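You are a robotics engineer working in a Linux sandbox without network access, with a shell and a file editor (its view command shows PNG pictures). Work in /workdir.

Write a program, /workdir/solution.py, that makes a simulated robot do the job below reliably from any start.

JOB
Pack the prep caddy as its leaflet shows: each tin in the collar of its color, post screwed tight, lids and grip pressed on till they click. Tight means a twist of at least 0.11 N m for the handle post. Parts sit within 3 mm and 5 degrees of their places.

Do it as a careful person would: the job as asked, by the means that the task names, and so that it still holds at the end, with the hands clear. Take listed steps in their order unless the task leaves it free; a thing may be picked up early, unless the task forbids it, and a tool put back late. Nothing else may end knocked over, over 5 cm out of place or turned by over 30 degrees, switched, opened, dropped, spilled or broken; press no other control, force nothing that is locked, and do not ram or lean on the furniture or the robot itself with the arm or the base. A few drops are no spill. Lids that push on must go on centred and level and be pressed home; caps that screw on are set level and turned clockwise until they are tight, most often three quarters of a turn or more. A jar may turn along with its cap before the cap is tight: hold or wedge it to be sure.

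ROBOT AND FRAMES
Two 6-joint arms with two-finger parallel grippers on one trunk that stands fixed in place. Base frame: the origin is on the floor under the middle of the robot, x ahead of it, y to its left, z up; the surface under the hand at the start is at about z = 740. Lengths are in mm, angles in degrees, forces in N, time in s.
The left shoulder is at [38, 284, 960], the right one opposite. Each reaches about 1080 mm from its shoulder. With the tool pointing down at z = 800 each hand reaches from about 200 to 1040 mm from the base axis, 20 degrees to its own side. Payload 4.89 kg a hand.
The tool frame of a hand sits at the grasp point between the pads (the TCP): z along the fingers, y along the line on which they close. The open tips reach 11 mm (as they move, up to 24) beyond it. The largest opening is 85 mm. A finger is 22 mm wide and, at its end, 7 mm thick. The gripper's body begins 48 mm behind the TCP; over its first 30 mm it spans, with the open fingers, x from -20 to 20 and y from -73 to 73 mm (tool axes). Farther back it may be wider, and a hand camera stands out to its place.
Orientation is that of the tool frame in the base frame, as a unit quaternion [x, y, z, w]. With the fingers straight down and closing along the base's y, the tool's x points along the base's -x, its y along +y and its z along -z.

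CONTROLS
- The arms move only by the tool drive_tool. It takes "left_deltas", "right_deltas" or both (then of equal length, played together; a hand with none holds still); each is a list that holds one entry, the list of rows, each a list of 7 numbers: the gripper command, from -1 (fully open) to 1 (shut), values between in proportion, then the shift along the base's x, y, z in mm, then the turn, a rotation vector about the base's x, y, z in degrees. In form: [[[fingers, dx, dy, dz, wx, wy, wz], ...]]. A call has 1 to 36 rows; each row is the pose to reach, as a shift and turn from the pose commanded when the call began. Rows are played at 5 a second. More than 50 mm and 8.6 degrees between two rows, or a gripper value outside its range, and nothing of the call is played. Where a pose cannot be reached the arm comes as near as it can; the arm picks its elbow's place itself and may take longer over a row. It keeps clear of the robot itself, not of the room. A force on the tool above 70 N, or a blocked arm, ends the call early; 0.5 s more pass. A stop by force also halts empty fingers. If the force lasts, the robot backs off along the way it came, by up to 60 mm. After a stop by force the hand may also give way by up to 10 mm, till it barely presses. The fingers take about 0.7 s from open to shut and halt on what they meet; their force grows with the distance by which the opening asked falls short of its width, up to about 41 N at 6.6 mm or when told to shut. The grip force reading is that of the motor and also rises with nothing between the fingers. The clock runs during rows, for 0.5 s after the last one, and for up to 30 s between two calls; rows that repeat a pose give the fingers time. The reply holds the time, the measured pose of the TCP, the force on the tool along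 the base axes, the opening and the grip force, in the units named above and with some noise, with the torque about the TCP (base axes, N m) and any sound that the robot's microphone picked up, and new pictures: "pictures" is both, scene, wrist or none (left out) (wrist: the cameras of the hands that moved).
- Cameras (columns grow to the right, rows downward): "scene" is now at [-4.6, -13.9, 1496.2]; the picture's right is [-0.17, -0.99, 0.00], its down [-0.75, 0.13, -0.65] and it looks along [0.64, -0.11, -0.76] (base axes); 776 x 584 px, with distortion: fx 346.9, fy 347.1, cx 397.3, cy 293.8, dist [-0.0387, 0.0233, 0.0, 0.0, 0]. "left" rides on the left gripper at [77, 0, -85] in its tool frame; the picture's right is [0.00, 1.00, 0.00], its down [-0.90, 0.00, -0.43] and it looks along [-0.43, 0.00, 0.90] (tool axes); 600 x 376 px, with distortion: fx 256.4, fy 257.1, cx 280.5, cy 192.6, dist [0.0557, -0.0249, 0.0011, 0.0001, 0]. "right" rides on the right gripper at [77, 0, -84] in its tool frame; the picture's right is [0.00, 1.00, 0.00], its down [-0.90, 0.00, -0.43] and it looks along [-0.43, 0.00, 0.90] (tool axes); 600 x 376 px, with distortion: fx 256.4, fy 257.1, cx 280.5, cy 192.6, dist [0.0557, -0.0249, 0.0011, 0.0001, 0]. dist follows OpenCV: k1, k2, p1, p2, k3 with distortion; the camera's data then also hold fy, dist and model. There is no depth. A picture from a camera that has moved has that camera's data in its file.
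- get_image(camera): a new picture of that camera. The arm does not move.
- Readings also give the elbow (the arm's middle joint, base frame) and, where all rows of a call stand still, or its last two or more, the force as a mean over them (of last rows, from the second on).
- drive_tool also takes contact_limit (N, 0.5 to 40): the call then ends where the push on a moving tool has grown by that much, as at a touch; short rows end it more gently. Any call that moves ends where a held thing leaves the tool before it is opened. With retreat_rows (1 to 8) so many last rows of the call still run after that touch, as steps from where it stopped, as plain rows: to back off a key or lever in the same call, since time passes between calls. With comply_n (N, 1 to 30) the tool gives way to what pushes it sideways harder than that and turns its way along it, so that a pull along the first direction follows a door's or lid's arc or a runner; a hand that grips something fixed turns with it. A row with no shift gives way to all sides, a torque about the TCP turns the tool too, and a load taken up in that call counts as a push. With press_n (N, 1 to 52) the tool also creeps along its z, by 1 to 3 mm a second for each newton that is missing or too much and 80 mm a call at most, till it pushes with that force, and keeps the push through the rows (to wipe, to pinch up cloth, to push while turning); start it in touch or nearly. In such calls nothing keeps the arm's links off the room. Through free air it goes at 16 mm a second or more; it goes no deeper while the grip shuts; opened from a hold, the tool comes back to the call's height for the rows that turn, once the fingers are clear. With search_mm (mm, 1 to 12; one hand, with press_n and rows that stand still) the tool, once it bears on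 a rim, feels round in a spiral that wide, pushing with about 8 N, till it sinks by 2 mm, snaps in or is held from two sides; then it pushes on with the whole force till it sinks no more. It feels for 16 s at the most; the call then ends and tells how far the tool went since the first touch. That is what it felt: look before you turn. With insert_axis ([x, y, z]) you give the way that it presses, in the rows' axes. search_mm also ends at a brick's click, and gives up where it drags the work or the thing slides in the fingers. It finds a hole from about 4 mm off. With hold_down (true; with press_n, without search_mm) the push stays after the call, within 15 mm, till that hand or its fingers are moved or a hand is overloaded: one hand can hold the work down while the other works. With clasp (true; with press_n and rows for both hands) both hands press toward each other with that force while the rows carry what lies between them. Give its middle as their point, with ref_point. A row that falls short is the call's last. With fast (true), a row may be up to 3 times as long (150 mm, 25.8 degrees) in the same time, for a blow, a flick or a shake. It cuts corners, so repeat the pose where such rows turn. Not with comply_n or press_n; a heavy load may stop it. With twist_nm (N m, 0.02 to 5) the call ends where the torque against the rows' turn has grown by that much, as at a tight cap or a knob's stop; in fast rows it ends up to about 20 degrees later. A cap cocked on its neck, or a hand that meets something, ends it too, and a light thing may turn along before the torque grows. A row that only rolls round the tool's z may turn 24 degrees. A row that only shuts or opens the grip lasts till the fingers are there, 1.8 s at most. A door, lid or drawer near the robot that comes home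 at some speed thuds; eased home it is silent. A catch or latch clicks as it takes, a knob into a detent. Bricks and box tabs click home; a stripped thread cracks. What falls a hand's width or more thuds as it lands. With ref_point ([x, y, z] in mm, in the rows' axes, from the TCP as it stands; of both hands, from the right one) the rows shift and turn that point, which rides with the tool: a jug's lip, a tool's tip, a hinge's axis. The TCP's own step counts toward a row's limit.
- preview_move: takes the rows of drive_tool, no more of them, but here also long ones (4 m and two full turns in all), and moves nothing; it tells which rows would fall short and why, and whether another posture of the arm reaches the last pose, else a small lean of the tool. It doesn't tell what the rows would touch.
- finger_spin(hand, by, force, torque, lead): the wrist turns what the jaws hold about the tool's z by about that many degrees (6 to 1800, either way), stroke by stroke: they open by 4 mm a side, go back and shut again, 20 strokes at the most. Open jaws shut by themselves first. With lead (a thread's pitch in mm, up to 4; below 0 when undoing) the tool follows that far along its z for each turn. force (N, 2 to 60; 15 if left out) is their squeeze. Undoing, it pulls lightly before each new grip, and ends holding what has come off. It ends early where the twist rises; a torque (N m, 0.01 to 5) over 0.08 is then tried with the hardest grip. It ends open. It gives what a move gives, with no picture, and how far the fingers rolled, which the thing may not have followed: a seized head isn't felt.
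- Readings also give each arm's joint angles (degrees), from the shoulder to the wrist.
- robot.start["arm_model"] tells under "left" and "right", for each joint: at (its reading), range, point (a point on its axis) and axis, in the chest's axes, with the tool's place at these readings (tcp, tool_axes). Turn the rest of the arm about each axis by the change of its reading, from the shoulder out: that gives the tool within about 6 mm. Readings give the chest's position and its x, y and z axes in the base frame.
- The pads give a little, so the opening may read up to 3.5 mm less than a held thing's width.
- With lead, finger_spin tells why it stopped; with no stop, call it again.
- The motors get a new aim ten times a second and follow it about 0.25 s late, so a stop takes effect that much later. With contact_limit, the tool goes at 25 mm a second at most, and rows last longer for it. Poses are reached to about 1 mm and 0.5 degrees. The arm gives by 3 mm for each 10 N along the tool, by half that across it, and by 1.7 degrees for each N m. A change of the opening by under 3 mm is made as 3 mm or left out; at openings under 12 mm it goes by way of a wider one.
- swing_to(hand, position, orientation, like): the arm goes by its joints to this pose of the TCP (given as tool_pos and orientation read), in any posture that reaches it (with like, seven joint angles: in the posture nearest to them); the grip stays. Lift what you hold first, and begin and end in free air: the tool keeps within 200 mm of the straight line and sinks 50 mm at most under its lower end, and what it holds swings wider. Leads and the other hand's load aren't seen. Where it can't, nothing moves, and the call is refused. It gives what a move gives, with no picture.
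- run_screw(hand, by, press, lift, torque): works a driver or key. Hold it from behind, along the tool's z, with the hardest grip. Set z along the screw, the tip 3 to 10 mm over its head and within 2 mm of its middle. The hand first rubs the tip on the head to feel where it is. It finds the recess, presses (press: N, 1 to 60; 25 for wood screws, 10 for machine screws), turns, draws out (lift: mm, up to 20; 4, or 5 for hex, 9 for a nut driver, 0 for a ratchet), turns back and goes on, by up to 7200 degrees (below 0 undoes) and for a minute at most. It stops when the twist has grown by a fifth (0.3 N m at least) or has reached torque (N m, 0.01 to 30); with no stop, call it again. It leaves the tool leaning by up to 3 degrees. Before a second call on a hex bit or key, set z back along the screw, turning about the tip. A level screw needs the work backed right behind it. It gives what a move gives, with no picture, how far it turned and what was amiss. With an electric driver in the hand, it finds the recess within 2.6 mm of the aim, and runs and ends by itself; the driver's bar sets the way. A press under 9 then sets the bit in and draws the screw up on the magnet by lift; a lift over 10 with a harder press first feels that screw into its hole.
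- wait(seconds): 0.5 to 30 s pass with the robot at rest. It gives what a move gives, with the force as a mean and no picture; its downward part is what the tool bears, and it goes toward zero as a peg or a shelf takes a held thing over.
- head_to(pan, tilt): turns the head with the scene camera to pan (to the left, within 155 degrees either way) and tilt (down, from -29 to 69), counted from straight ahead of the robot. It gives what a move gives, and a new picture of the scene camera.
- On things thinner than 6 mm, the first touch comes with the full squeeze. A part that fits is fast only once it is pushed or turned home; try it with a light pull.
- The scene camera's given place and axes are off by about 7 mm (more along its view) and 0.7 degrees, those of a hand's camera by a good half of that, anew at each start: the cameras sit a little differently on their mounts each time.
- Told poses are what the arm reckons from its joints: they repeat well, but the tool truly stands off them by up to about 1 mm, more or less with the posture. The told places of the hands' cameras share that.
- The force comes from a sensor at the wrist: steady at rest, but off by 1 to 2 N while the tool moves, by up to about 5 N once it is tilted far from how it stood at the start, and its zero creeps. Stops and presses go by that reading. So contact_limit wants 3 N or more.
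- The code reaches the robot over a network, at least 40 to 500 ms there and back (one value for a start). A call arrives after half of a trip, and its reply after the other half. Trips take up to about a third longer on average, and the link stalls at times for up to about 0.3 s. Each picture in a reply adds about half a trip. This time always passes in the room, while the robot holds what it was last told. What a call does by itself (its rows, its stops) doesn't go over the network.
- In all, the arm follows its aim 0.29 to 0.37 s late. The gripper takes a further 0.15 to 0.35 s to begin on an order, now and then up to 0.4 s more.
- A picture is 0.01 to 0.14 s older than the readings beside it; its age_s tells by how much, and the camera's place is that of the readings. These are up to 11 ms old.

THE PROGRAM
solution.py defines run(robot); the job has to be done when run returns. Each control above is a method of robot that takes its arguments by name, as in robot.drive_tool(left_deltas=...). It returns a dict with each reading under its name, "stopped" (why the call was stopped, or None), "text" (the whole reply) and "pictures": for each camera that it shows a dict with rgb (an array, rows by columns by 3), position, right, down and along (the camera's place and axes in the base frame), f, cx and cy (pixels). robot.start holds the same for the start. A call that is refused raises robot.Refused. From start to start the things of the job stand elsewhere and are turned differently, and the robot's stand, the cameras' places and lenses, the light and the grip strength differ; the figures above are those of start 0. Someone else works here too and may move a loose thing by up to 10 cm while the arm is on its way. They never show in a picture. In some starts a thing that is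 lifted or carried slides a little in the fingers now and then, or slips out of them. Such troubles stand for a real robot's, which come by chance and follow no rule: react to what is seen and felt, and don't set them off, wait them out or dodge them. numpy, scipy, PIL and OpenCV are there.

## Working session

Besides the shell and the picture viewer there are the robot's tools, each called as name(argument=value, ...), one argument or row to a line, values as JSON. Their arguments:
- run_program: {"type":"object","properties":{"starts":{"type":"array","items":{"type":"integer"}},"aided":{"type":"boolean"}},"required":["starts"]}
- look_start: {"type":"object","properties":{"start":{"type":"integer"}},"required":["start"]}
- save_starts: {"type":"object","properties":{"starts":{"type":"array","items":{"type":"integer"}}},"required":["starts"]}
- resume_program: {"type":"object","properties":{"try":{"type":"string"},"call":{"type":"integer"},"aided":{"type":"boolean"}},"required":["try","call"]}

Start 0 reads:
time_s: 0.0
left_tool_pos: [519.3, 210.8, 1096.6]
left_orientation: [0.0, 1.0, 0.0, 0.0]
left_ft_force: [0.0, 0.0, 0.0]
left_torque: [0.0, 0.0, 0.0]
left_finger_gap: 85.3
left_grip_force: 0.1
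left_joint angles: [9.1, -0.4, 0.0, 97.2, 96.8, 90.0, 9.1]
left_elbow: [55.8, 414.1, 1385.0]
right_tool_pos: [616.1, -284.3, 993.3]
right_orientation: [0.001, 1.0, 0.0, 0.0]
right_ft_force: [0.0, 0.0, 0.0]
right_torque: [0.0, 0.0, 0.0]
right_finger_gap: 85.3
right_grip_force: 0.1
right_joint angles: [0.2, 12.3, 0.0, 98.7, 111.0, 90.0, 0.2]
right_elbow: [150.0, -412.8, 1374.9]
chest position: [0.1, 0.1, 960.1]
chest axes: [[1.0, 0.0, 0.0], [0.0, 1.0, 0.0], [0.0, 0.0, 1.0]]
head pan, tilt: [-9.7, 49.7]
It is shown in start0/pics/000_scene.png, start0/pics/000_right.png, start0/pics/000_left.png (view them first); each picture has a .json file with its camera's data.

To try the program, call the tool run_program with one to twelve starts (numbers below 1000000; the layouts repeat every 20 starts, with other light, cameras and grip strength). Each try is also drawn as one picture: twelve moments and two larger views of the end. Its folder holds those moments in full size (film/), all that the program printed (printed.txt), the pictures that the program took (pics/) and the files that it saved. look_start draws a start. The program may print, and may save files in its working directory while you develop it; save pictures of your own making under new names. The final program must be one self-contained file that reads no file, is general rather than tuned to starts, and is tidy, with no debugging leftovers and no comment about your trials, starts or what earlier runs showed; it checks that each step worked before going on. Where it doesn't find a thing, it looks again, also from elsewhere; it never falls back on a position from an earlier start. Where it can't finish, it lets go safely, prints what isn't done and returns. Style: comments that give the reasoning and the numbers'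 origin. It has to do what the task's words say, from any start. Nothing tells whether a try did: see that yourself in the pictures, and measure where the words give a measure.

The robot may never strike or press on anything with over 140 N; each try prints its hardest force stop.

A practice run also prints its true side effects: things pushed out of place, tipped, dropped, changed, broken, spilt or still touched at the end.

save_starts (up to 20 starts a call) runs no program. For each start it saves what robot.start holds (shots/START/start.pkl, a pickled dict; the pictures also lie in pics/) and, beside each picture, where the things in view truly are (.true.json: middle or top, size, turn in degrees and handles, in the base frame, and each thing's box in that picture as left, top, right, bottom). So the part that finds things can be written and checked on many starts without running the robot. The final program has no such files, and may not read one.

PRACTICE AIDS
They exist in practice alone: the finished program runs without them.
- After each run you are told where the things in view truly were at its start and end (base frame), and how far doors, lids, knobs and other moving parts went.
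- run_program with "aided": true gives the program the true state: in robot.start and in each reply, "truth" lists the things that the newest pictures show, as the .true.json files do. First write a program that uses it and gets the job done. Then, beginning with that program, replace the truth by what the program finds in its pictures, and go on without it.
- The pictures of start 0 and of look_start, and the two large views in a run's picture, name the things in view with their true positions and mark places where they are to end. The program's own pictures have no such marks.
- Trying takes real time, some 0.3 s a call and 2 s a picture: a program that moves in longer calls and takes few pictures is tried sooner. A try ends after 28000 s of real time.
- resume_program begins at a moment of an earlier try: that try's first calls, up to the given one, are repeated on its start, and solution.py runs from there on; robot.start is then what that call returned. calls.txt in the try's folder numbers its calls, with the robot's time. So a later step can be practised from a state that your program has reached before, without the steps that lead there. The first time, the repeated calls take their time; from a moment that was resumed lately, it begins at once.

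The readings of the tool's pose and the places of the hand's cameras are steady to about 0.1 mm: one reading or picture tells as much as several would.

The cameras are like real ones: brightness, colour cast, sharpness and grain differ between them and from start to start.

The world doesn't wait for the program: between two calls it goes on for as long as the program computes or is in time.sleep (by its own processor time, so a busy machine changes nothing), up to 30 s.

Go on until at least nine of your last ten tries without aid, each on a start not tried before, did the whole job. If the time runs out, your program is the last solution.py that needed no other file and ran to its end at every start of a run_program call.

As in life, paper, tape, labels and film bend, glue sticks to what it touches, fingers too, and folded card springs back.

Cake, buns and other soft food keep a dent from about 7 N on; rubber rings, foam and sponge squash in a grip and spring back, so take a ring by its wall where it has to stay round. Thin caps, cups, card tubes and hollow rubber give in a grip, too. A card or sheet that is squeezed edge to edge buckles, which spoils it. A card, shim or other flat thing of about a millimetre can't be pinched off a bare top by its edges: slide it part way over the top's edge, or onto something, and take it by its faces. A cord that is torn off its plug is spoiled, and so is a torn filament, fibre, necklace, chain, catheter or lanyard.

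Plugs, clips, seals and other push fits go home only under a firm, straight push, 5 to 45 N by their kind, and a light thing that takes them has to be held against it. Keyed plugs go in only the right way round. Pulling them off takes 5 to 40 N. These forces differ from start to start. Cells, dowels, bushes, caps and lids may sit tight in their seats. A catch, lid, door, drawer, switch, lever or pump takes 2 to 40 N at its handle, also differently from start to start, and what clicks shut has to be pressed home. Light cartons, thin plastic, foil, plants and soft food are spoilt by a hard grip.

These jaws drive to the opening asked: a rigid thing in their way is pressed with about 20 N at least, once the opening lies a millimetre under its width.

```bash
cd /workdir && ls -laR . | head -50 && cat start0/pics/*.json && nproc && free -g && python3 -c "import cv2, scipy, numpy; print(cv2.__version__, scipy.__version__, numpy.__version__)"
```

```text
.:
total 16
drwxr-xr-x  4 agent agent 4096 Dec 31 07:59 .
drwxr-xr-x 22 root  root  4096 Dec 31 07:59 ..
drwxr-xr-x  2 agent agent 4096 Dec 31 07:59 pics
drwxr-xr-x  3 agent agent 4096 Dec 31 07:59 start0

./pics:
total 8
drwxr-xr-x 2 agent agent 4096 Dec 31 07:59 .
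drwxr-xr-x 4 agent agent 4096 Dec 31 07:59 ..

./start0:
total 12
drwxr-xr-x 3 agent agent 4096 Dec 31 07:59 .
drwxr-xr-x 4 agent agent 4096 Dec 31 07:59 ..
drwxr-xr-x 2 agent agent 4096 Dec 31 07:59 pics

./start0/pics:
total 1348
drwxr-xr-x 2 agent agent   4096 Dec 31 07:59 .
drwxr-xr-x 3 agent agent   4096 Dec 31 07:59 ..
-rw-r--r-- 1 agent agent    270 Jan  1  1970 000_left.json
-rw-r--r-- 1 agent agent 324408 Jan  1  1970 000_left.png
-rw-r--r-- 1 agent agent    270 Jan  1  1970 000_right.json
-rw-r--r-- 1 agent agent 350672 Jan  1  1970 000_right.png
-rw-r--r-- 1 agent agent    267 Jan  1  1970 000_scene.json
-rw-r--r-- 1 agent agent 679630 Jan  1  1970 000_scene.png
{"position": [442.0, 211.3, 1180.2], "right": [0.0009, 1.0, 0.001], "down": [0.9026, -0.0013, 0.4304], "along": [0.4304, 0.0005, -0.9026], "f": 256.4, "cx": 280.5, "cy": 192.6, "fy": 257.1, "dist": [0.0557, -0.0249, 0.0011, 0.0001, 0], "model": "radial", "age_s": 0.044}{"position": [539.0, -284.4, 1077.5], "right": [0.0021, 1.0, 0.0011], "down": [0.9025, -0.0024, 0.4308], "along": [0.4308, -0.0, -0.9025], "f": 256.4, "cx": 280.5, "cy": 192.6, "fy": 257.1, "dist": [0.0557, -0.0249, 0.0011, 0.0001, 0], "model": "radial", "age_s": 0.024}{"position": [-4.6, -13.9, 1496.2], "right": [-0.1689, -0.9856, 0.0], "down": [-0.7521, 0.1289, -0.6463], "along": [0.637, -0.1092, -0.7631], "f": 346.9, "cx": 397.3, "cy": 293.8, "fy": 347.1, "dist": [-0.0387, 0.0233, 0.0, 0.0, 0], "model": "radial", "age_s": 0.029}2
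               total        used        free      shared  buff/cache   available
Mem:               3           0           3           0           0           3
Swap:              0           0           0
4.12.0 1.16.1 2.3.5
```

View /workdir/start0/pics/000_scene.png

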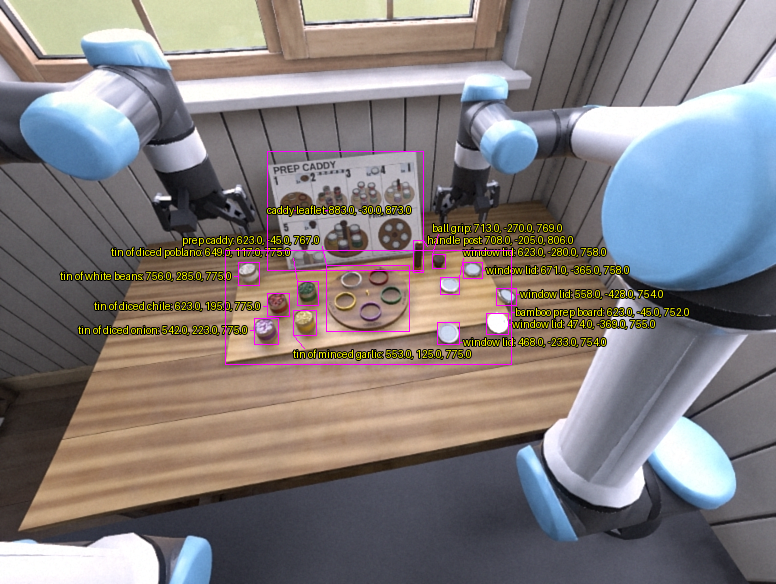

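View /workdir/start0/pics/000_right.png

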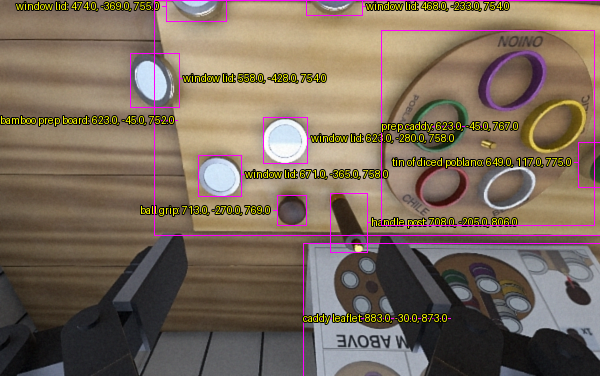

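View /workdir/start0/pics/000_left.png

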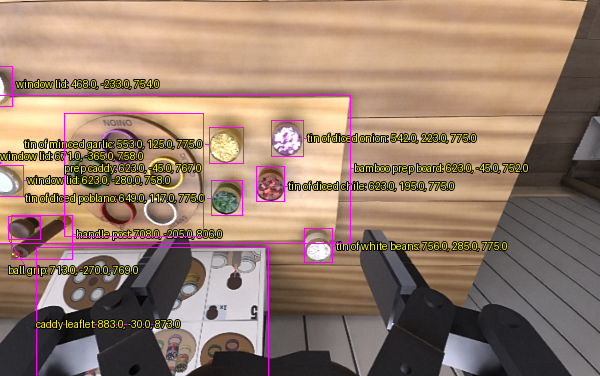

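save_starts(
  starts=[0,1,2,3,4,5,6,7,8,9,10,11,12,13,14,15,16,17,18,19],
)

```text
shots/0: start.pkl, pics/000_scene.true.json, pics/000_right.true.json, pics/000_left.true.json
shots/1: start.pkl, pics/000_scene.true.json, pics/000_right.true.json, pics/000_left.true.json
shots/2: start.pkl, pics/000_scene.true.json, pics/000_right.true.json, pics/000_left.true.json
shots/3: start.pkl, pics/000_scene.true.json, pics/000_right.true.json, pics/000_left.true.json
shots/4: start.pkl, pics/000_scene.true.json, pics/000_right.true.json, pics/000_left.true.json
shots/5: start.pkl, pics/000_scene.true.json, pics/000_right.true.json, pics/000_left.true.json
shots/6: start.pkl, pics/000_scene.true.json, pics/000_right.true.json, pics/000_left.true.json
shots/7: start.pkl, pics/000_scene.true.json, pics/000_right.true.json, pics/000_left.true.json
shots/8: start.pkl, pics/000_scene.true.json, pics/000_right.true.json, pics/000_left.true.json
shots/9: start.pkl, pics/000_scene.true.json, pics/000_right.true.json, pics/000_left.true.json
shots/10: start.pkl, pics/000_scene.true.json, pics/000_right.true.json, pics/000_left.true.json
shots/11: start.pkl, pics/000_scene.true.json, pics/000_right.true.json, pics/000_left.true.json
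shots/12: start.pkl, pics/000_scene.true.json, pics/000_right.true.json, pics/000_left.true.json
shots/13: start.pkl, pics/000_scene.true.json, pics/000_right.true.json, pics/000_left.true.json
shots/14: start.pkl, pics/000_scene.true.json, pics/000_right.true.json, pics/000_left.true.json
shots/15: start.pkl, pics/000_scene.true.json, pics/000_right.true.json, pics/000_left.true.json
shots/16: start.pkl, pics/000_scene.true.json, pics/000_right.true.json, pics/000_left.true.json
shots/17: start.pkl, pics/000_scene.true.json, pics/000_right.true.json, pics/000_left.true.json
shots/18: start.pkl, pics/000_scene.true.json, pics/000_right.true.json, pics/000_left.true.json
shots/19: start.pkl, pics/000_scene.true.json, pics/000_right.true.json, pics/000_left.true.json
```

```bash
cd /workdir && ls shots/0 shots/0/pics && cat shots/0/pics/000_scene.true.json && python3 -c "
import pickle
d=pickle.load(open('shots/0/start.pkl','rb'))
for k,v in d.items():
    if k=='pictures':
        for c,p in v.items():
            print(c,{a:(b if a!='rgb' else b.shape) for a,b in p.items()})
    else: print(repr(k),v)
"
```

```text
shots/0:
pics
start.pkl

shots/0/pics:
000_left.json
000_left.png
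000_left.true.json
000_right.json
000_right.png
000_right.true.json
000_scene.json
000_scene.png
000_scene.true.json
{"time_s": 0.0, "things": [{"name": "tin of diced onion", "centre": [542.0, 223.0, 775.0], "size": [48.0, 48.0, 46.0], "yaw": 20.0, "tilt": 0, "foot_top_z": [752.0, 798.0], "box": [254, 318, 278, 344]}, {"name": "tin of diced poblano", "centre": [649.0, 117.0, 775.0], "size": [48.0, 48.0, 46.0], "yaw": 137.0, "tilt": 0, "foot_top_z": [752.0, 798.0], "box": [297, 281, 318, 305]}, {"name": "tin of diced chile", "centre": [623.0, 195.0, 775.0], "size": [48.0, 48.0, 46.0], "yaw": -90.0, "tilt": 0, "foot_top_z": [752.0, 798.0], "box": [267, 293, 289, 316]}, {"name": "tin of white beans", "centre": [756.0, 285.0, 775.0], "size": [48.0, 48.0, 46.0], "yaw": -37.0, "tilt": 0, "foot_top_z": [752.0, 798.0], "box": [238, 262, 259, 285]}, {"name": "tin of minced garlic", "centre": [553.0, 125.0, 775.0], "size": [48.0, 48.0, 46.0], "yaw": -90.0, "tilt": 0, "foot_top_z": [752.0, 798.0], "box": [293, 310, 316, 335]}, {"name": "window lid", "centre": [468.0, -233.0, 754.0], "size": [54.0, 54.0, 12.0], "yaw": 174.0, "tilt": 17, "foot_top_z": [739.0, 768.0], "box": [437, 322, 459, 344]}, {"name": "window lid", "centre": [474.0, -369.0, 755.0], "size": [54.0, 54.0, 12.0], "yaw": -16.0, "tilt": 21, "foot_top_z": [738.0, 773.0], "box": [486, 313, 508, 334]}, {"name": "window lid", "centre": [623.0, -280.0, 758.0], "size": [54.0, 54.0, 12.0], "yaw": -90.0, "tilt": 0, "foot_top_z": [752.0, 764.0], "box": [440, 277, 459, 294]}, {"name": "window lid", "centre": [558.0, -428.0, 754.0], "size": [54.0, 54.0, 12.0], "yaw": 82.0, "tilt": 18, "foot_top_z": [739.0, 769.0], "box": [496, 288, 516, 305]}, {"name": "window lid", "centre": [671.0, -365.0, 758.0], "size": [54.0, 54.0, 12.0], "yaw":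 -34.0, "tilt": 0, "foot_top_z": [752.0, 764.0], "box": [463, 262, 482, 278]}, {"name": "handle post", "centre": [708.0, -205.0, 806.0], "size": [23.0, 23.0, 109.0], "yaw": -90.0, "tilt": 0, "foot_top_z": [752.0, 861.0], "box": [413, 240, 423, 272]}, {"name": "ball grip", "centre": [713.0, -270.0, 769.0], "size": [38.0, 38.0, 35.0], "yaw": -90.0, "tilt": 0, "foot_top_z": [752.0, 787.0], "box": [432, 254, 445, 268]}, {"name": "prep caddy", "centre": [623.0, -45.0, 767.0], "size": [228.0, 228.0, 30.0], "yaw": -90.0, "tilt": 0, "foot_top_z": [752.0, 782.0], "box": [326, 265, 409, 331]}, {"name": "bamboo prep board", "centre": [623.0, -45.0, 752.0], "size": [740.0, 280.0, 24.0], "yaw": -90.0, "tilt": 0, "foot_top_z": [740.0, 764.0], "box": [225, 250, 511, 364]}, {"name": "caddy leaflet", "centre": [883.0, -30.0, 873.0], "size": [420.0, 193.0, 265.0], "yaw": -90.0, "tilt": 0, "foot_top_z": [740.0, 1005.0], "box": [267, 151, 423, 270]}]}'stopped' None
'text' time_s: 0.0
left_tool_pos: [519.3, 210.8, 1096.6]
left_orientation: [0.0, 1.0, 0.0, 0.0]
left_ft_force: [0.0, 0.0, 0.0]
left_torque: [0.0, 0.0, 0.0]
left_finger_gap: 85.3
left_grip_force: 0.1
left_joint angles: [9.1, -0.4, 0.0, 97.2, 96.8, 90.0, 9.1]
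left_elbow: [55.8, 414.1, 1385.0]
right_tool_pos: [616.1, -284.3, 993.3]
right_orientation: [0.001, 1.0, 0.0, 0.0]
right_ft_force: [0.0, 0.0, 0.0]
right_torque: [0.0, 0.0, 0.0]
right_finger_gap: 85.3
right_grip_force: 0.1
right_joint angles: [0.2, 12.3, 0.0, 98.7, 111.0, 90.0, 0.2]
right_elbow: [150.0, -412.8, 1374.9]
chest position: [0.1, 0.1, 960.1]
chest axes: [[1.0, 0.0, 0.0], [0.0, 1.0, 0.0], [0.0, 0.0, 1.0]]
head pan, tilt: [-9.7, 49.7]
'time_s' 0.0
'left_tool_pos' [519.3, 210.8, 1096.6]
'left_orientation' [0.0, 1.0, 0.0, 0.0]
'left_ft_force' [0.0, 0.0, 0.0]
'left_torque' [0.0, 0.0, 0.0]
'left_finger_gap' 85.3
'left_grip_force' 0.1
'left_joint angles' [9.1, -0.4, 0.0, 97.2, 96.8, 90.0, 9.1]
'left_elbow' [55.8, 414.1, 1385.0]
'right_tool_pos' [616.1, -284.3, 993.3]
'right_orientation' [0.001, 1.0, 0.0, 0.0]
'right_ft_force' [0.0, 0.0, 0.0]
'right_torque' [0.0, 0.0, 0.0]
'right_finger_gap' 85.3
'right_grip_force' 0.1
'right_joint angles' [0.2, 12.3, 0.0, 98.7, 111.0, 90.0, 0.2]
'right_elbow' [150.0, -412.8, 1374.9]
'chest position' [0.1, 0.1, 960.1]
'chest axes' [[1.0, 0.0, 0.0], [0.0, 1.0, 0.0], [0.0, 0.0, 1.0]]
'head pan, tilt' [-9.7, 49.7]
scene {'position': array([  -4.6,  -13.9, 1496.2]), 'right': array([-0.1689, -0.9856,  0.    ]), 'down': array([-0.7521,  0.1289, -0.6463]), 'along': array([ 0.637 , -0.1092, -0.7631]), 'f': 346.9, 'cx': 397.3, 'cy': 293.8, 'fy': 347.1, 'dist': array([-0.0387,  0.0233,  0.    ,  0.    ,  0.    ]), 'model': 'radial', 'age_s': 0.029, 'rgb': (584, 776, 3)}
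right {'position': array([ 539. , -284.4, 1077.5]), 'right': array([0.0021, 1.    , 0.0011]), 'down': array([ 0.9025, -0.0024,  0.4308]), 'along': array([ 0.4308, -0.    , -0.9025]), 'f': 256.4, 'cx': 280.5, 'cy': 192.6, 'fy': 257.1, 'dist': array([ 0.0557, -0.0249,  0.0011,  0.0001,  0.    ]), 'model': 'radial', 'age_s': 0.024, 'rgb': (376, 600, 3)}
left {'position': array([ 442. ,  211.3, 1180.2]), 'right': array([9.e-04, 1.e+00, 1.e-03]), 'down': array([ 0.9026, -0.0013,  0.4304]), 'along': array([ 4.304e-01,  5.000e-04, -9.026e-01]), 'f': 256.4, 'cx': 280.5, 'cy': 192.6, 'fy': 257.1, 'dist': array([ 0.0557, -0.0249,  0.0011,  0.0001,  0.    ]), 'model': 'radial', 'age_s': 0.044, 'rgb': (376, 600, 3)}
'arm_model' {'left': {'at': [9.09, -0.36, 0.0, 97.15, 96.8, 90.0, 9.06], 'range': [[-170.0, 170.0], [-95.0, 112.0], [0.0, 0.0], [2.0, 164.0], [-66.0, 273.0], [-170.0, 170.0], [-175.0, 175.0]], 'point': [[60.0, 420.0, 0.0], [38.2, 283.7, 0.0], [38.2, 283.7, 0.0], [56.2, 413.5, 425.0], [440.6, 352.0, 378.6], [420.5, 226.6, 378.6], [519.3, 210.8, 278.7]], 'axis': [[0.0, 0.0, -1.0], [0.1579, 0.9875, 0.0], [0.0, 0.0, 0.0], [0.1579, 0.9875, 0.0], [-0.1579, -0.9875, 0.0], [0.9875, -0.1579, 0.0002], [-0.0002, 0.0, 1.0]], 'slides': [False, False, False, False, False, False, False], 'tcp': [519.3, 210.8, 136.6], 'tool_axes': [[-1.0, 0.0004, -0.0002], [0.0004, 1.0, 0.0], [0.0002, 0.0, -1.0]]}, 'right': {'at': [0.17, 12.26, 0.0, 98.68, 110.97, 89.97, 0.24], 'range': [[-170.0, 170.0], [-95.0, 112.0], [0.0, 0.0], [2.0, 164.0], [-66.0, 273.0], [-170.0, 170.0], [-175.0, 175.0]], 'point': [[60.0, -420.0, 0.0], [59.6, -282.0, 0.0], [59.6, -282.0, 0.0], [150.3, -412.7, 415.3], [516.4, -411.7, 275.2], [516.0, -284.7, 275.2], [616.0, -284.3, 175.2]], 'axis': [[0.0, 0.0, 1.0], [-0.0029, 1.0,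 0.0], [0.0, 0.0, 0.0], [-0.0029, 1.0, 0.0], [0.0029, -1.0, 0.0], [-1.0, -0.0029, -0.0005], [0.0005, 0.0005, -1.0]], 'slides': [False, False, False, False, False, False, False], 'tcp': [616.1, -284.3, 33.2], 'tool_axes': [[-1.0, 0.0013, -0.0005], [0.0013, 1.0, 0.0005], [0.0005, 0.0005, -1.0]]}}
```

View /workdir/shots/0/pics/000_scene.png

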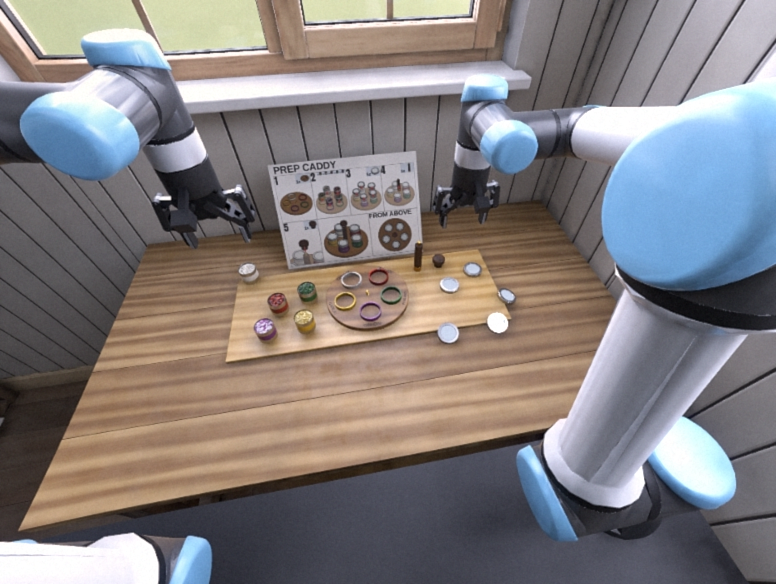

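```bash
cd /workdir && cat > t1.py <<'E'
import json,pickle,numpy as np
for s in range(20):
    d=pickle.load(open(f'shots/{s}/start.pkl','rb'))
    print('==',s,d['left_tool_pos'],d['right_tool_pos'],d['left_orientation'],d['right_orientation'],d['head pan, tilt'],d['chest position'])
    T={}
    for c in ['scene','left','right']:
        for t in json.load(open(f'shots/{s}/pics/000_{c}.true.json'))['things']:
            T[(t['name'],tuple(t['centre']))]=t
    print('; '.join(f"{t['name'].split()[-1]} {[int(x) for x in t['centre']]}"+(f" T{t['tilt']}" if t['tilt'] else '')+(f" y{t['yaw']} s{t['size']}" if t['name'].split()[-1] in('board','caddy','leaflet') else '') for t in T.values()))
E
python3 t1.py; python3 -c "
import json
S=set()
for s in range(20):
    for t in json.load(open(f'shots/{s}/pics/000_scene.true.json'))['things']: S.add((t['name'],tuple(t['size'])))
for x in sorted(S): print(x)
"
python3 -c "
import cv2,numpy as np
for k in range(2):
    ims=[cv2.imread(f'shots/{s}/pics/000_scene.png') for s in range(k*10,k*10+10)]
    ims=[cv2.resize(i,(582,438),interpolation=cv2.INTER_AREA) for i in ims]
    ims+= [np.zeros_like(ims[0])]*2
    cv2.imwrite(f'pics/m{k}.png',np.vstack([np.hstack(ims[r*3:r*3+3]) for r in range(4)]))
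"
```

```text
== 0 [519.3, 210.8, 1096.6] [616.1, -284.3, 993.3] [0.0, 1.0, 0.0, 0.0] [0.001, 1.0, 0.0, 0.0] [-9.7, 49.7] [0.1, 0.1, 960.1]
onion [542, 223, 775]; poblano [649, 117, 775]; chile [623, 195, 775]; beans [756, 285, 775]; garlic [553, 125, 775]; lid [468, -233, 754] T17; lid [474, -369, 755] T21; lid [623, -280, 758]; lid [558, -428, 754] T18; lid [671, -365, 758]; post [708, -205, 806]; grip [713, -270, 769]; caddy [623, -45, 767] y-90.0 s[228.0, 228.0, 30.0]; board [623, -45, 752] y-90.0 s[740.0, 280.0, 24.0]; leaflet [883, -30, 873] y-90.0 s[420.0, 193.0, 265.0]
== 1 [508.9, 235.1, 1051.2] [584.6, -250.8, 1022.8] [0.001, 1.0, 0.0, 0.0] [0.0, 1.0, 0.0, 0.0] [4.5, 48.3] [-0.1, 0.0, 959.9]
onion [616, 255, 775]; poblano [813, 235, 775]; chile [674, 362, 775]; beans [772, 350, 775]; garlic [653, 175, 775]; lid [638, -165, 758]; lid [638, -250, 758]; lid [605, -349, 758]; lid [762, -307, 758]; lid [856, -355, 755] T19; post [808, -155, 806]; grip [795, -214, 769]; caddy [723, 5, 767] y-90.0 s[228.0, 228.0, 30.0]; board [723, 5, 752] y-90.0 s[740.0, 280.0, 24.0]
== 2 [655.6, 233.7, 1048.2] [544.9, -241.9, 1082.2] [0.0, 1.0, 0.0, 0.0] [0.0, 1.0, -0.001, -0.001] [-4.8, 45.1] [-0.1, -0.1, 960.0]
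onion [831, 242, 775]; poblano [864, 95, 775]; chile [754, 215, 775]; beans [964, 184, 763] T88; garlic [703, 75, 775]; lid [626, -264, 756] T22; lid [750, -336, 758]; lid [658, -437, 758]; lid [896, -468, 754] T19; lid [886, -370, 758]; post [858, -255, 806]; grip [776, -264, 769]; caddy [773, -95, 767] y-90.0 s[228.0, 228.0, 30.0]; board [773, -95, 752] y-90.0 s[740.0, 280.0, 24.0]
== 3 [599.7, 268.4, 1063.1] [669.1, -370.7, 1043.1] [-0.001, 1.0, 0.0, 0.0] [-0.001, 1.0, -0.002, 0.0] [-3.3, 48.5] [-0.0, -0.1, 960.0]
onion [576, 347, 769] T19; poblano [690, 146, 775]; chile [687, 344, 769] T21; beans [720, 222, 775]; garlic [569, 159, 775]; lid [521, -200, 758]; lid [489, -377, 758]; lid [774, -361, 754] T19; lid [630, -303, 758]; lid [692, -383, 758]; post [708, -205, 806]; grip [653, -202, 769]; leaflet [881, -88, 873] y-91.0 s[420.0, 193.0, 265.0]; caddy [623, -45, 767] y-90.0 s[228.0, 228.0, 30.0]; board [623, -45, 752] y-90.0 s[740.0, 280.0, 24.0]
== 4 [686.6, 374.0, 1012.1] [536.1, -162.0, 1056.6] [0.001, 1.0, 0.0, 0.0] [0.0, 1.0, -0.001, 0.001] [6.2, 43.6] [-0.1, -0.3, 960.1]
onion [636, 396, 775]; poblano [848, 225, 775]; chile [773, 295, 775]; beans [933, 369, 769] T20; garlic [703, 225, 775]; lid [701, -166, 758]; lid [688, -270, 758]; lid [773, -180, 758]; lid [782, -278, 758]; lid [885, -299, 758]; post [858, -105, 806]; grip [863, -170, 769]; caddy [773, 55, 767] y-90.0 s[228.0, 228.0, 30.0]; board [773, 55, 752] y-90.0 s[740.0, 280.0, 24.0]
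== 5 [510.3, 232.0, 1009.4] [518.6, -213.1, 1023.7] [0.0, 1.0, 0.0, 0.0] [0.0, 1.0, 0.0, 0.0] [-3.6, 51.3] [-0.0, -0.0, 960.0]
onion [604, 309, 775]; poblano [656, 178, 775]; chile [435, 229, 763] T88; beans [717, 275, 775]; garlic [570, 200, 775]; lid [630, -323, 758]; lid [514, -238, 758]; lid [705, -227, 758]; lid [521, -343, 758]; lid [708, -305, 758]; post [708, -155, 806]; grip [575, -162, 769]; caddy [623, 5, 767] y-90.0 s[228.0, 228.0, 30.0]; board [623, 5, 752] y-90.0 s[740.0, 280.0, 24.0]
== 6 [598.1, 152.2, 1083.4] [514.8, -222.3, 1065.0] [0.0, 1.0, -0.001, 0.0] [0.001, 1.0, 0.0, -0.001] [-4.0, 49.0] [0.1, -0.0, 960.0]
onion [516, 216, 770] T23; poblano [776, 142, 775]; chile [673, 195, 775]; beans [775, 307, 775]; garlic [603, 125, 775]; lid [588, -215, 758]; lid [527, -325, 756] T23; lid [673, -280, 758]; lid [650, -397, 758]; lid [734, -401, 758]; post [758, -205, 806]; grip [735, -254, 769]; caddy [673, -45, 767] y-90.0 s[228.0, 228.0, 30.0]; board [673, -45, 752] y-90.0 s[740.0, 280.0, 24.0]
== 7 [577.1, 240.5, 1081.3] [572.4, -193.2, 1009.6] [0.0, 1.0, 0.0, 0.0] [0.0, 1.0, -0.001, 0.0] [4.2, 50.2] [-0.2, 0.0, 960.3]
onion [437, 267, 764] T90; poblano [698, 175, 775]; chile [623, 245, 775]; beans [730, 315, 775]; garlic [553, 175, 775]; lid [585, -314, 758]; lid [501, -303, 758]; lid [623, -230, 758]; lid [665, -348, 758]; lid [751, -327, 758]; post [708, -155, 806]; grip [713, -220, 769]; caddy [623, 5, 767] y-90.0 s[228.0, 228.0, 30.0]; board [623, 5, 752] y-90.0 s[740.0, 280.0, 24.0]; leaflet [868, 5, 873] y-90.0 s[420.0, 193.0, 265.0]
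== 8 [545.6, 296.3, 1031.9] [655.2, -298.5, 1026.3] [-0.001, 1.0, -0.001, -0.001] [-0.001, 1.0, 0.0, 0.0] [-0.7, 48.5] [0.0, 0.1, 960.1]
onion [572, 321, 775]; poblano [748, 175, 775]; chile [546, 235, 775]; beans [795, 330, 775]; garlic [634, 171, 775]; lid [588, -165, 758]; lid [548, -245, 758]; lid [521, -170, 754] T18; lid [626, -358, 758]; lid [784, -310, 758]; post [758, -155, 806]; grip [689, -210, 769]; caddy [673, 5, 767] y-90.0 s[228.0, 228.0, 30.0]; board [673, 5, 752] y-90.0 s[740.0, 280.0, 24.0]; leaflet [928, -1, 873] y-88.0 s[420.0, 193.0, 265.0]
== 9 [536.4, 163.2, 1065.9] [673.7, -273.6, 1043.2] [-0.001, 1.0, 0.0, 0.0] [0.0, 1.0, 0.0, 0.0] [1.5, 50.0] [-0.0, 0.2, 960.1]
onion [502, 274, 775]; poblano [716, 157, 775]; chile [633, 346, 769] T19; beans [813, 314, 764] T90; garlic [553, 125, 775]; lid [492, -397, 756] T24; lid [499, -261, 758]; lid [623, -280, 758]; lid [618, -370, 758]; lid [707, -388, 758]; post [708, -205, 806]; grip [713, -270, 769]; caddy [623, -45, 767] y-90.0 s[228.0, 228.0, 30.0]; board [623, -45, 752] y-90.0 s[740.0, 280.0, 24.0]; leaflet [877, 18, 873] y-92.0 s[420.0, 193.0, 265.0]
== 10 [530.7, 178.9, 1073.8] [593.8, -186.4, 1085.5] [0.0, 1.0, 0.0, -0.002] [0.0, 1.0, 0.0, 0.0] [3.3, 50.8] [0.0, 0.1, 960.1]
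onion [626, 335, 775]; poblano [724, 273, 775]; chile [709, 412, 775]; beans [463, 219, 769] T21; garlic [577, 246, 775]; lid [538, -115, 758]; lid [542, -309, 758]; lid [487, -188, 758]; lid [573, -225, 758]; lid [749, -304, 756] T22; post [708, -105, 806]; grip [694, -157, 769]; caddy [623, 55, 767] y-90.0 s[228.0, 228.0, 30.0]; board [623, 55, 752] y-90.0 s[740.0, 280.0, 24.0]; leaflet [871, 93, 873] y-91.0 s[420.0, 193.0, 265.0]
== 11 [683.8, 289.1, 1052.4] [642.9, -304.1, 1057.2] [-0.001, 1.0, 0.0, 0.0] [-0.001, 1.0, 0.0, 0.0] [-2.0, 51.4] [0.1, 0.1, 960.1]
onion [577, 284, 775]; poblano [650, 119, 775]; chile [531, 207, 775]; beans [436, 287, 763] T92; garlic [553, 125, 775]; lid [492, -210, 758]; lid [623, -295, 758]; lid [539, -399, 758]; lid [656, -408, 758]; lid [744, -353, 758]; post [708, -205, 806]; grip [713, -270, 769]; caddy [623, -45, 767] y-90.0 s[228.0, 228.0, 30.0]; board [623, -45, 752] y-90.0 s[740.0, 280.0, 24.0]; leaflet [878, -53, 873] y-92.0 s[420.0, 193.0, 265.0]
== 12 [609.0, 341.0, 1039.1] [688.2, -273.2, 1000.7] [0.0, 1.0, 0.0, 0.0] [0.0, 1.0, 0.0, 0.0] [0.0, 45.7] [-0.1, -0.0, 959.9]
onion [881, 266, 769] T22; poblano [814, 188, 775]; chile [723, 245, 775]; beans [828, 425, 763] T92; garlic [700, 165, 775]; lid [638, -165, 758]; lid [580, -240, 757] T26; lid [843, -263, 758]; lid [686, -339, 758]; lid [838, -343, 758]; post [808, -155, 806]; grip [717, -152, 769]; caddy [723, 5, 767] y-90.0 s[228.0, 228.0, 30.0]; board [723, 5, 752] y-90.0 s[740.0, 280.0, 24.0]; leaflet [968, 5, 873] y-90.0 s[420.0, 193.0, 265.0]
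== 13 [545.5, 257.5, 1018.8] [656.0, -289.4, 1096.5] [-0.001, 1.0, -0.001, 0.0] [0.0, 1.0, 0.0, 0.0] [-2.2, 48.4] [0.1, 0.1, 960.1]
onion [581, 373, 775]; poblano [711, 181, 775]; chile [652, 265, 775]; beans [736, 334, 775]; garlic [575, 164, 775]; lid [513, -153, 758]; lid [519, -242, 758]; lid [629, -326, 758]; lid [505, -335, 758]; lid [752, -328, 758]; post [708, -155, 806]; grip [632, -155, 769]; caddy [623, 5, 767] y-90.0 s[228.0, 228.0, 30.0]; board [623, 5, 752] y-90.0 s[740.0, 280.0, 24.0]; leaflet [868, 5, 873] y-90.0 s[420.0, 193.0, 265.0]
== 14 [607.5, 245.6, 1067.5] [627.8, -360.7, 1049.6] [-0.001, 1.0, 0.0, 0.0] [-0.001, 1.0, -0.002, 0.001] [-2.0, 45.4] [-0.0, 0.1, 959.9]
onion [738, 269, 775]; poblano [840, 173, 775]; chile [615, 325, 770] T22; beans [849, 281, 775]; garlic [703, 125, 775]; lid [688, -215, 758]; lid [665, -295, 758]; lid [662, -386, 758]; lid [755, -428, 754] T18; lid [909, -406, 754] T18; post [858, -205, 806]; grip [783, -243, 769]
== 15 [642.8, 290.6, 1006.5] [655.4, -321.5, 1087.0] [0.0, 1.0, 0.0, -0.001] [0.0, 1.0, 0.0, 0.0] [11.5, 40.3] [-0.0, 0.1, 960.0]
onion [592, 355, 775]; poblano [814, 190, 775]; chile [679, 315, 775]; beans [823, 328, 775]; garlic [714, 228, 775]; lid [580, -156, 757] T26; lid [622, -237, 758]; lid [627, -332, 758]; lid [715, -288, 758]; lid [796, -359, 758]; post [808, -155, 806]; grip [748, -173, 769]; caddy [723, 5, 767] y-90.0 s[228.0, 228.0, 30.0]; board [723, 5, 752] y-90.0 s[740.0, 280.0, 24.0]
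== 16 [600.5, 253.7, 1018.0] [671.7, -232.9, 1059.6] [-0.001, 1.0, 0.0, 0.0] [0.001, 1.0, 0.0, 0.001] [1.0, 45.9] [0.0, -0.2, 960.0]
onion [890, 397, 775]; poblano [838, 278, 775]; chile [613, 366, 769] T21; beans [784, 405, 775]; garlic [703, 225, 775]; lid [656, -152, 758]; lid [688, -269, 758]; lid [761, -179, 758]; lid [867, -187, 758]; lid [921, -297, 754] T18; post [858, -105, 806]; grip [807, -98, 769]; caddy [773, 55, 767] y-90.0 s[228.0, 228.0, 30.0]; board [773, 55, 752] y-90.0 s[740.0, 280.0, 24.0]
== 17 [577.6, 350.2, 1097.2] [533.3, -171.1, 1069.1] [0.0, 1.0, -0.001, 0.0] [-0.001, 1.0, 0.0, 0.0] [4.6, 48.5] [-0.1, -0.0, 959.9]
onion [594, 320, 775]; poblano [748, 225, 775]; chile [761, 383, 775]; beans [653, 474, 764] T90; garlic [619, 221, 775]; lid [537, -274, 758]; lid [546, -145, 758]; lid [673, -180, 758]; lid [618, -294, 758]; lid [807, -279, 758]; post [758, -105, 806]; grip [769, -161, 769]; caddy [673, 55, 767] y-90.0 s[228.0, 228.0, 30.0]; board [673, 55, 752] y-90.0 s[740.0, 280.0, 24.0]
== 18 [571.9, 224.3, 1042.3] [522.3, -301.7, 1039.5] [0.0, 1.0, 0.0, 0.0] [0.0, 1.0, 0.0, 0.0] [-1.0, 43.9] [-0.0, 0.0, 960.1]
onion [641, 292, 775]; poblano [864, 167, 775]; chile [773, 195, 775]; beans [931, 294, 770] T22; garlic [703, 125, 775]; lid [671, -250, 758]; lid [671, -353, 758]; lid [773, -280, 758]; lid [768, -370, 758]; lid [882, -360, 758]; post [858, -205, 806]; grip [863, -270, 769]; caddy [773, -45, 767] y-90.0 s[228.0, 228.0, 30.0]; board [773, -45, 752] y-90.0 s[740.0, 280.0, 24.0]
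== 19 [513.8, 224.2, 1051.4] [513.2, -225.5, 1070.9] [0.0, 1.0, 0.0, -0.001] [0.001, 1.0, 0.0, -0.001] [1.0, 36.2] [0.1, 0.2, 960.0]
onion [627, 242, 775]; poblano [798, 125, 775]; chile [674, 321, 775]; beans [752, 242, 775]; garlic [653, 125, 775]; lid [568, -161, 754] T17; lid [622, -372, 758]; lid [827, -281, 758]; lid [704, -395, 758]; lid [633, -249, 758]; post [808, -205, 806]; grip [749, -201, 769]; caddy [723, -45, 767] y-90.0 s[228.0, 228.0, 30.0]; board [723, -45, 752] y-90.0 s[740.0, 280.0, 24.0]
('ball grip', (38.0, 38.0, 35.0))
('bamboo prep board', (740.0, 280.0, 24.0))
('caddy leaflet', (420.0, 193.0, 265.0))
('handle post', (23.0, 23.0, 109.0))
('prep caddy', (228.0, 228.0, 30.0))
('tin of diced chile', (48.0, 48.0, 46.0))
('tin of diced onion', (48.0, 48.0, 46.0))
('tin of diced poblano', (48.0, 48.0, 46.0))
('tin of minced garlic', (48.0, 48.0, 46.0))
('tin of white beans', (48.0, 48.0, 46.0))
('window lid', (54.0, 54.0, 12.0))
```

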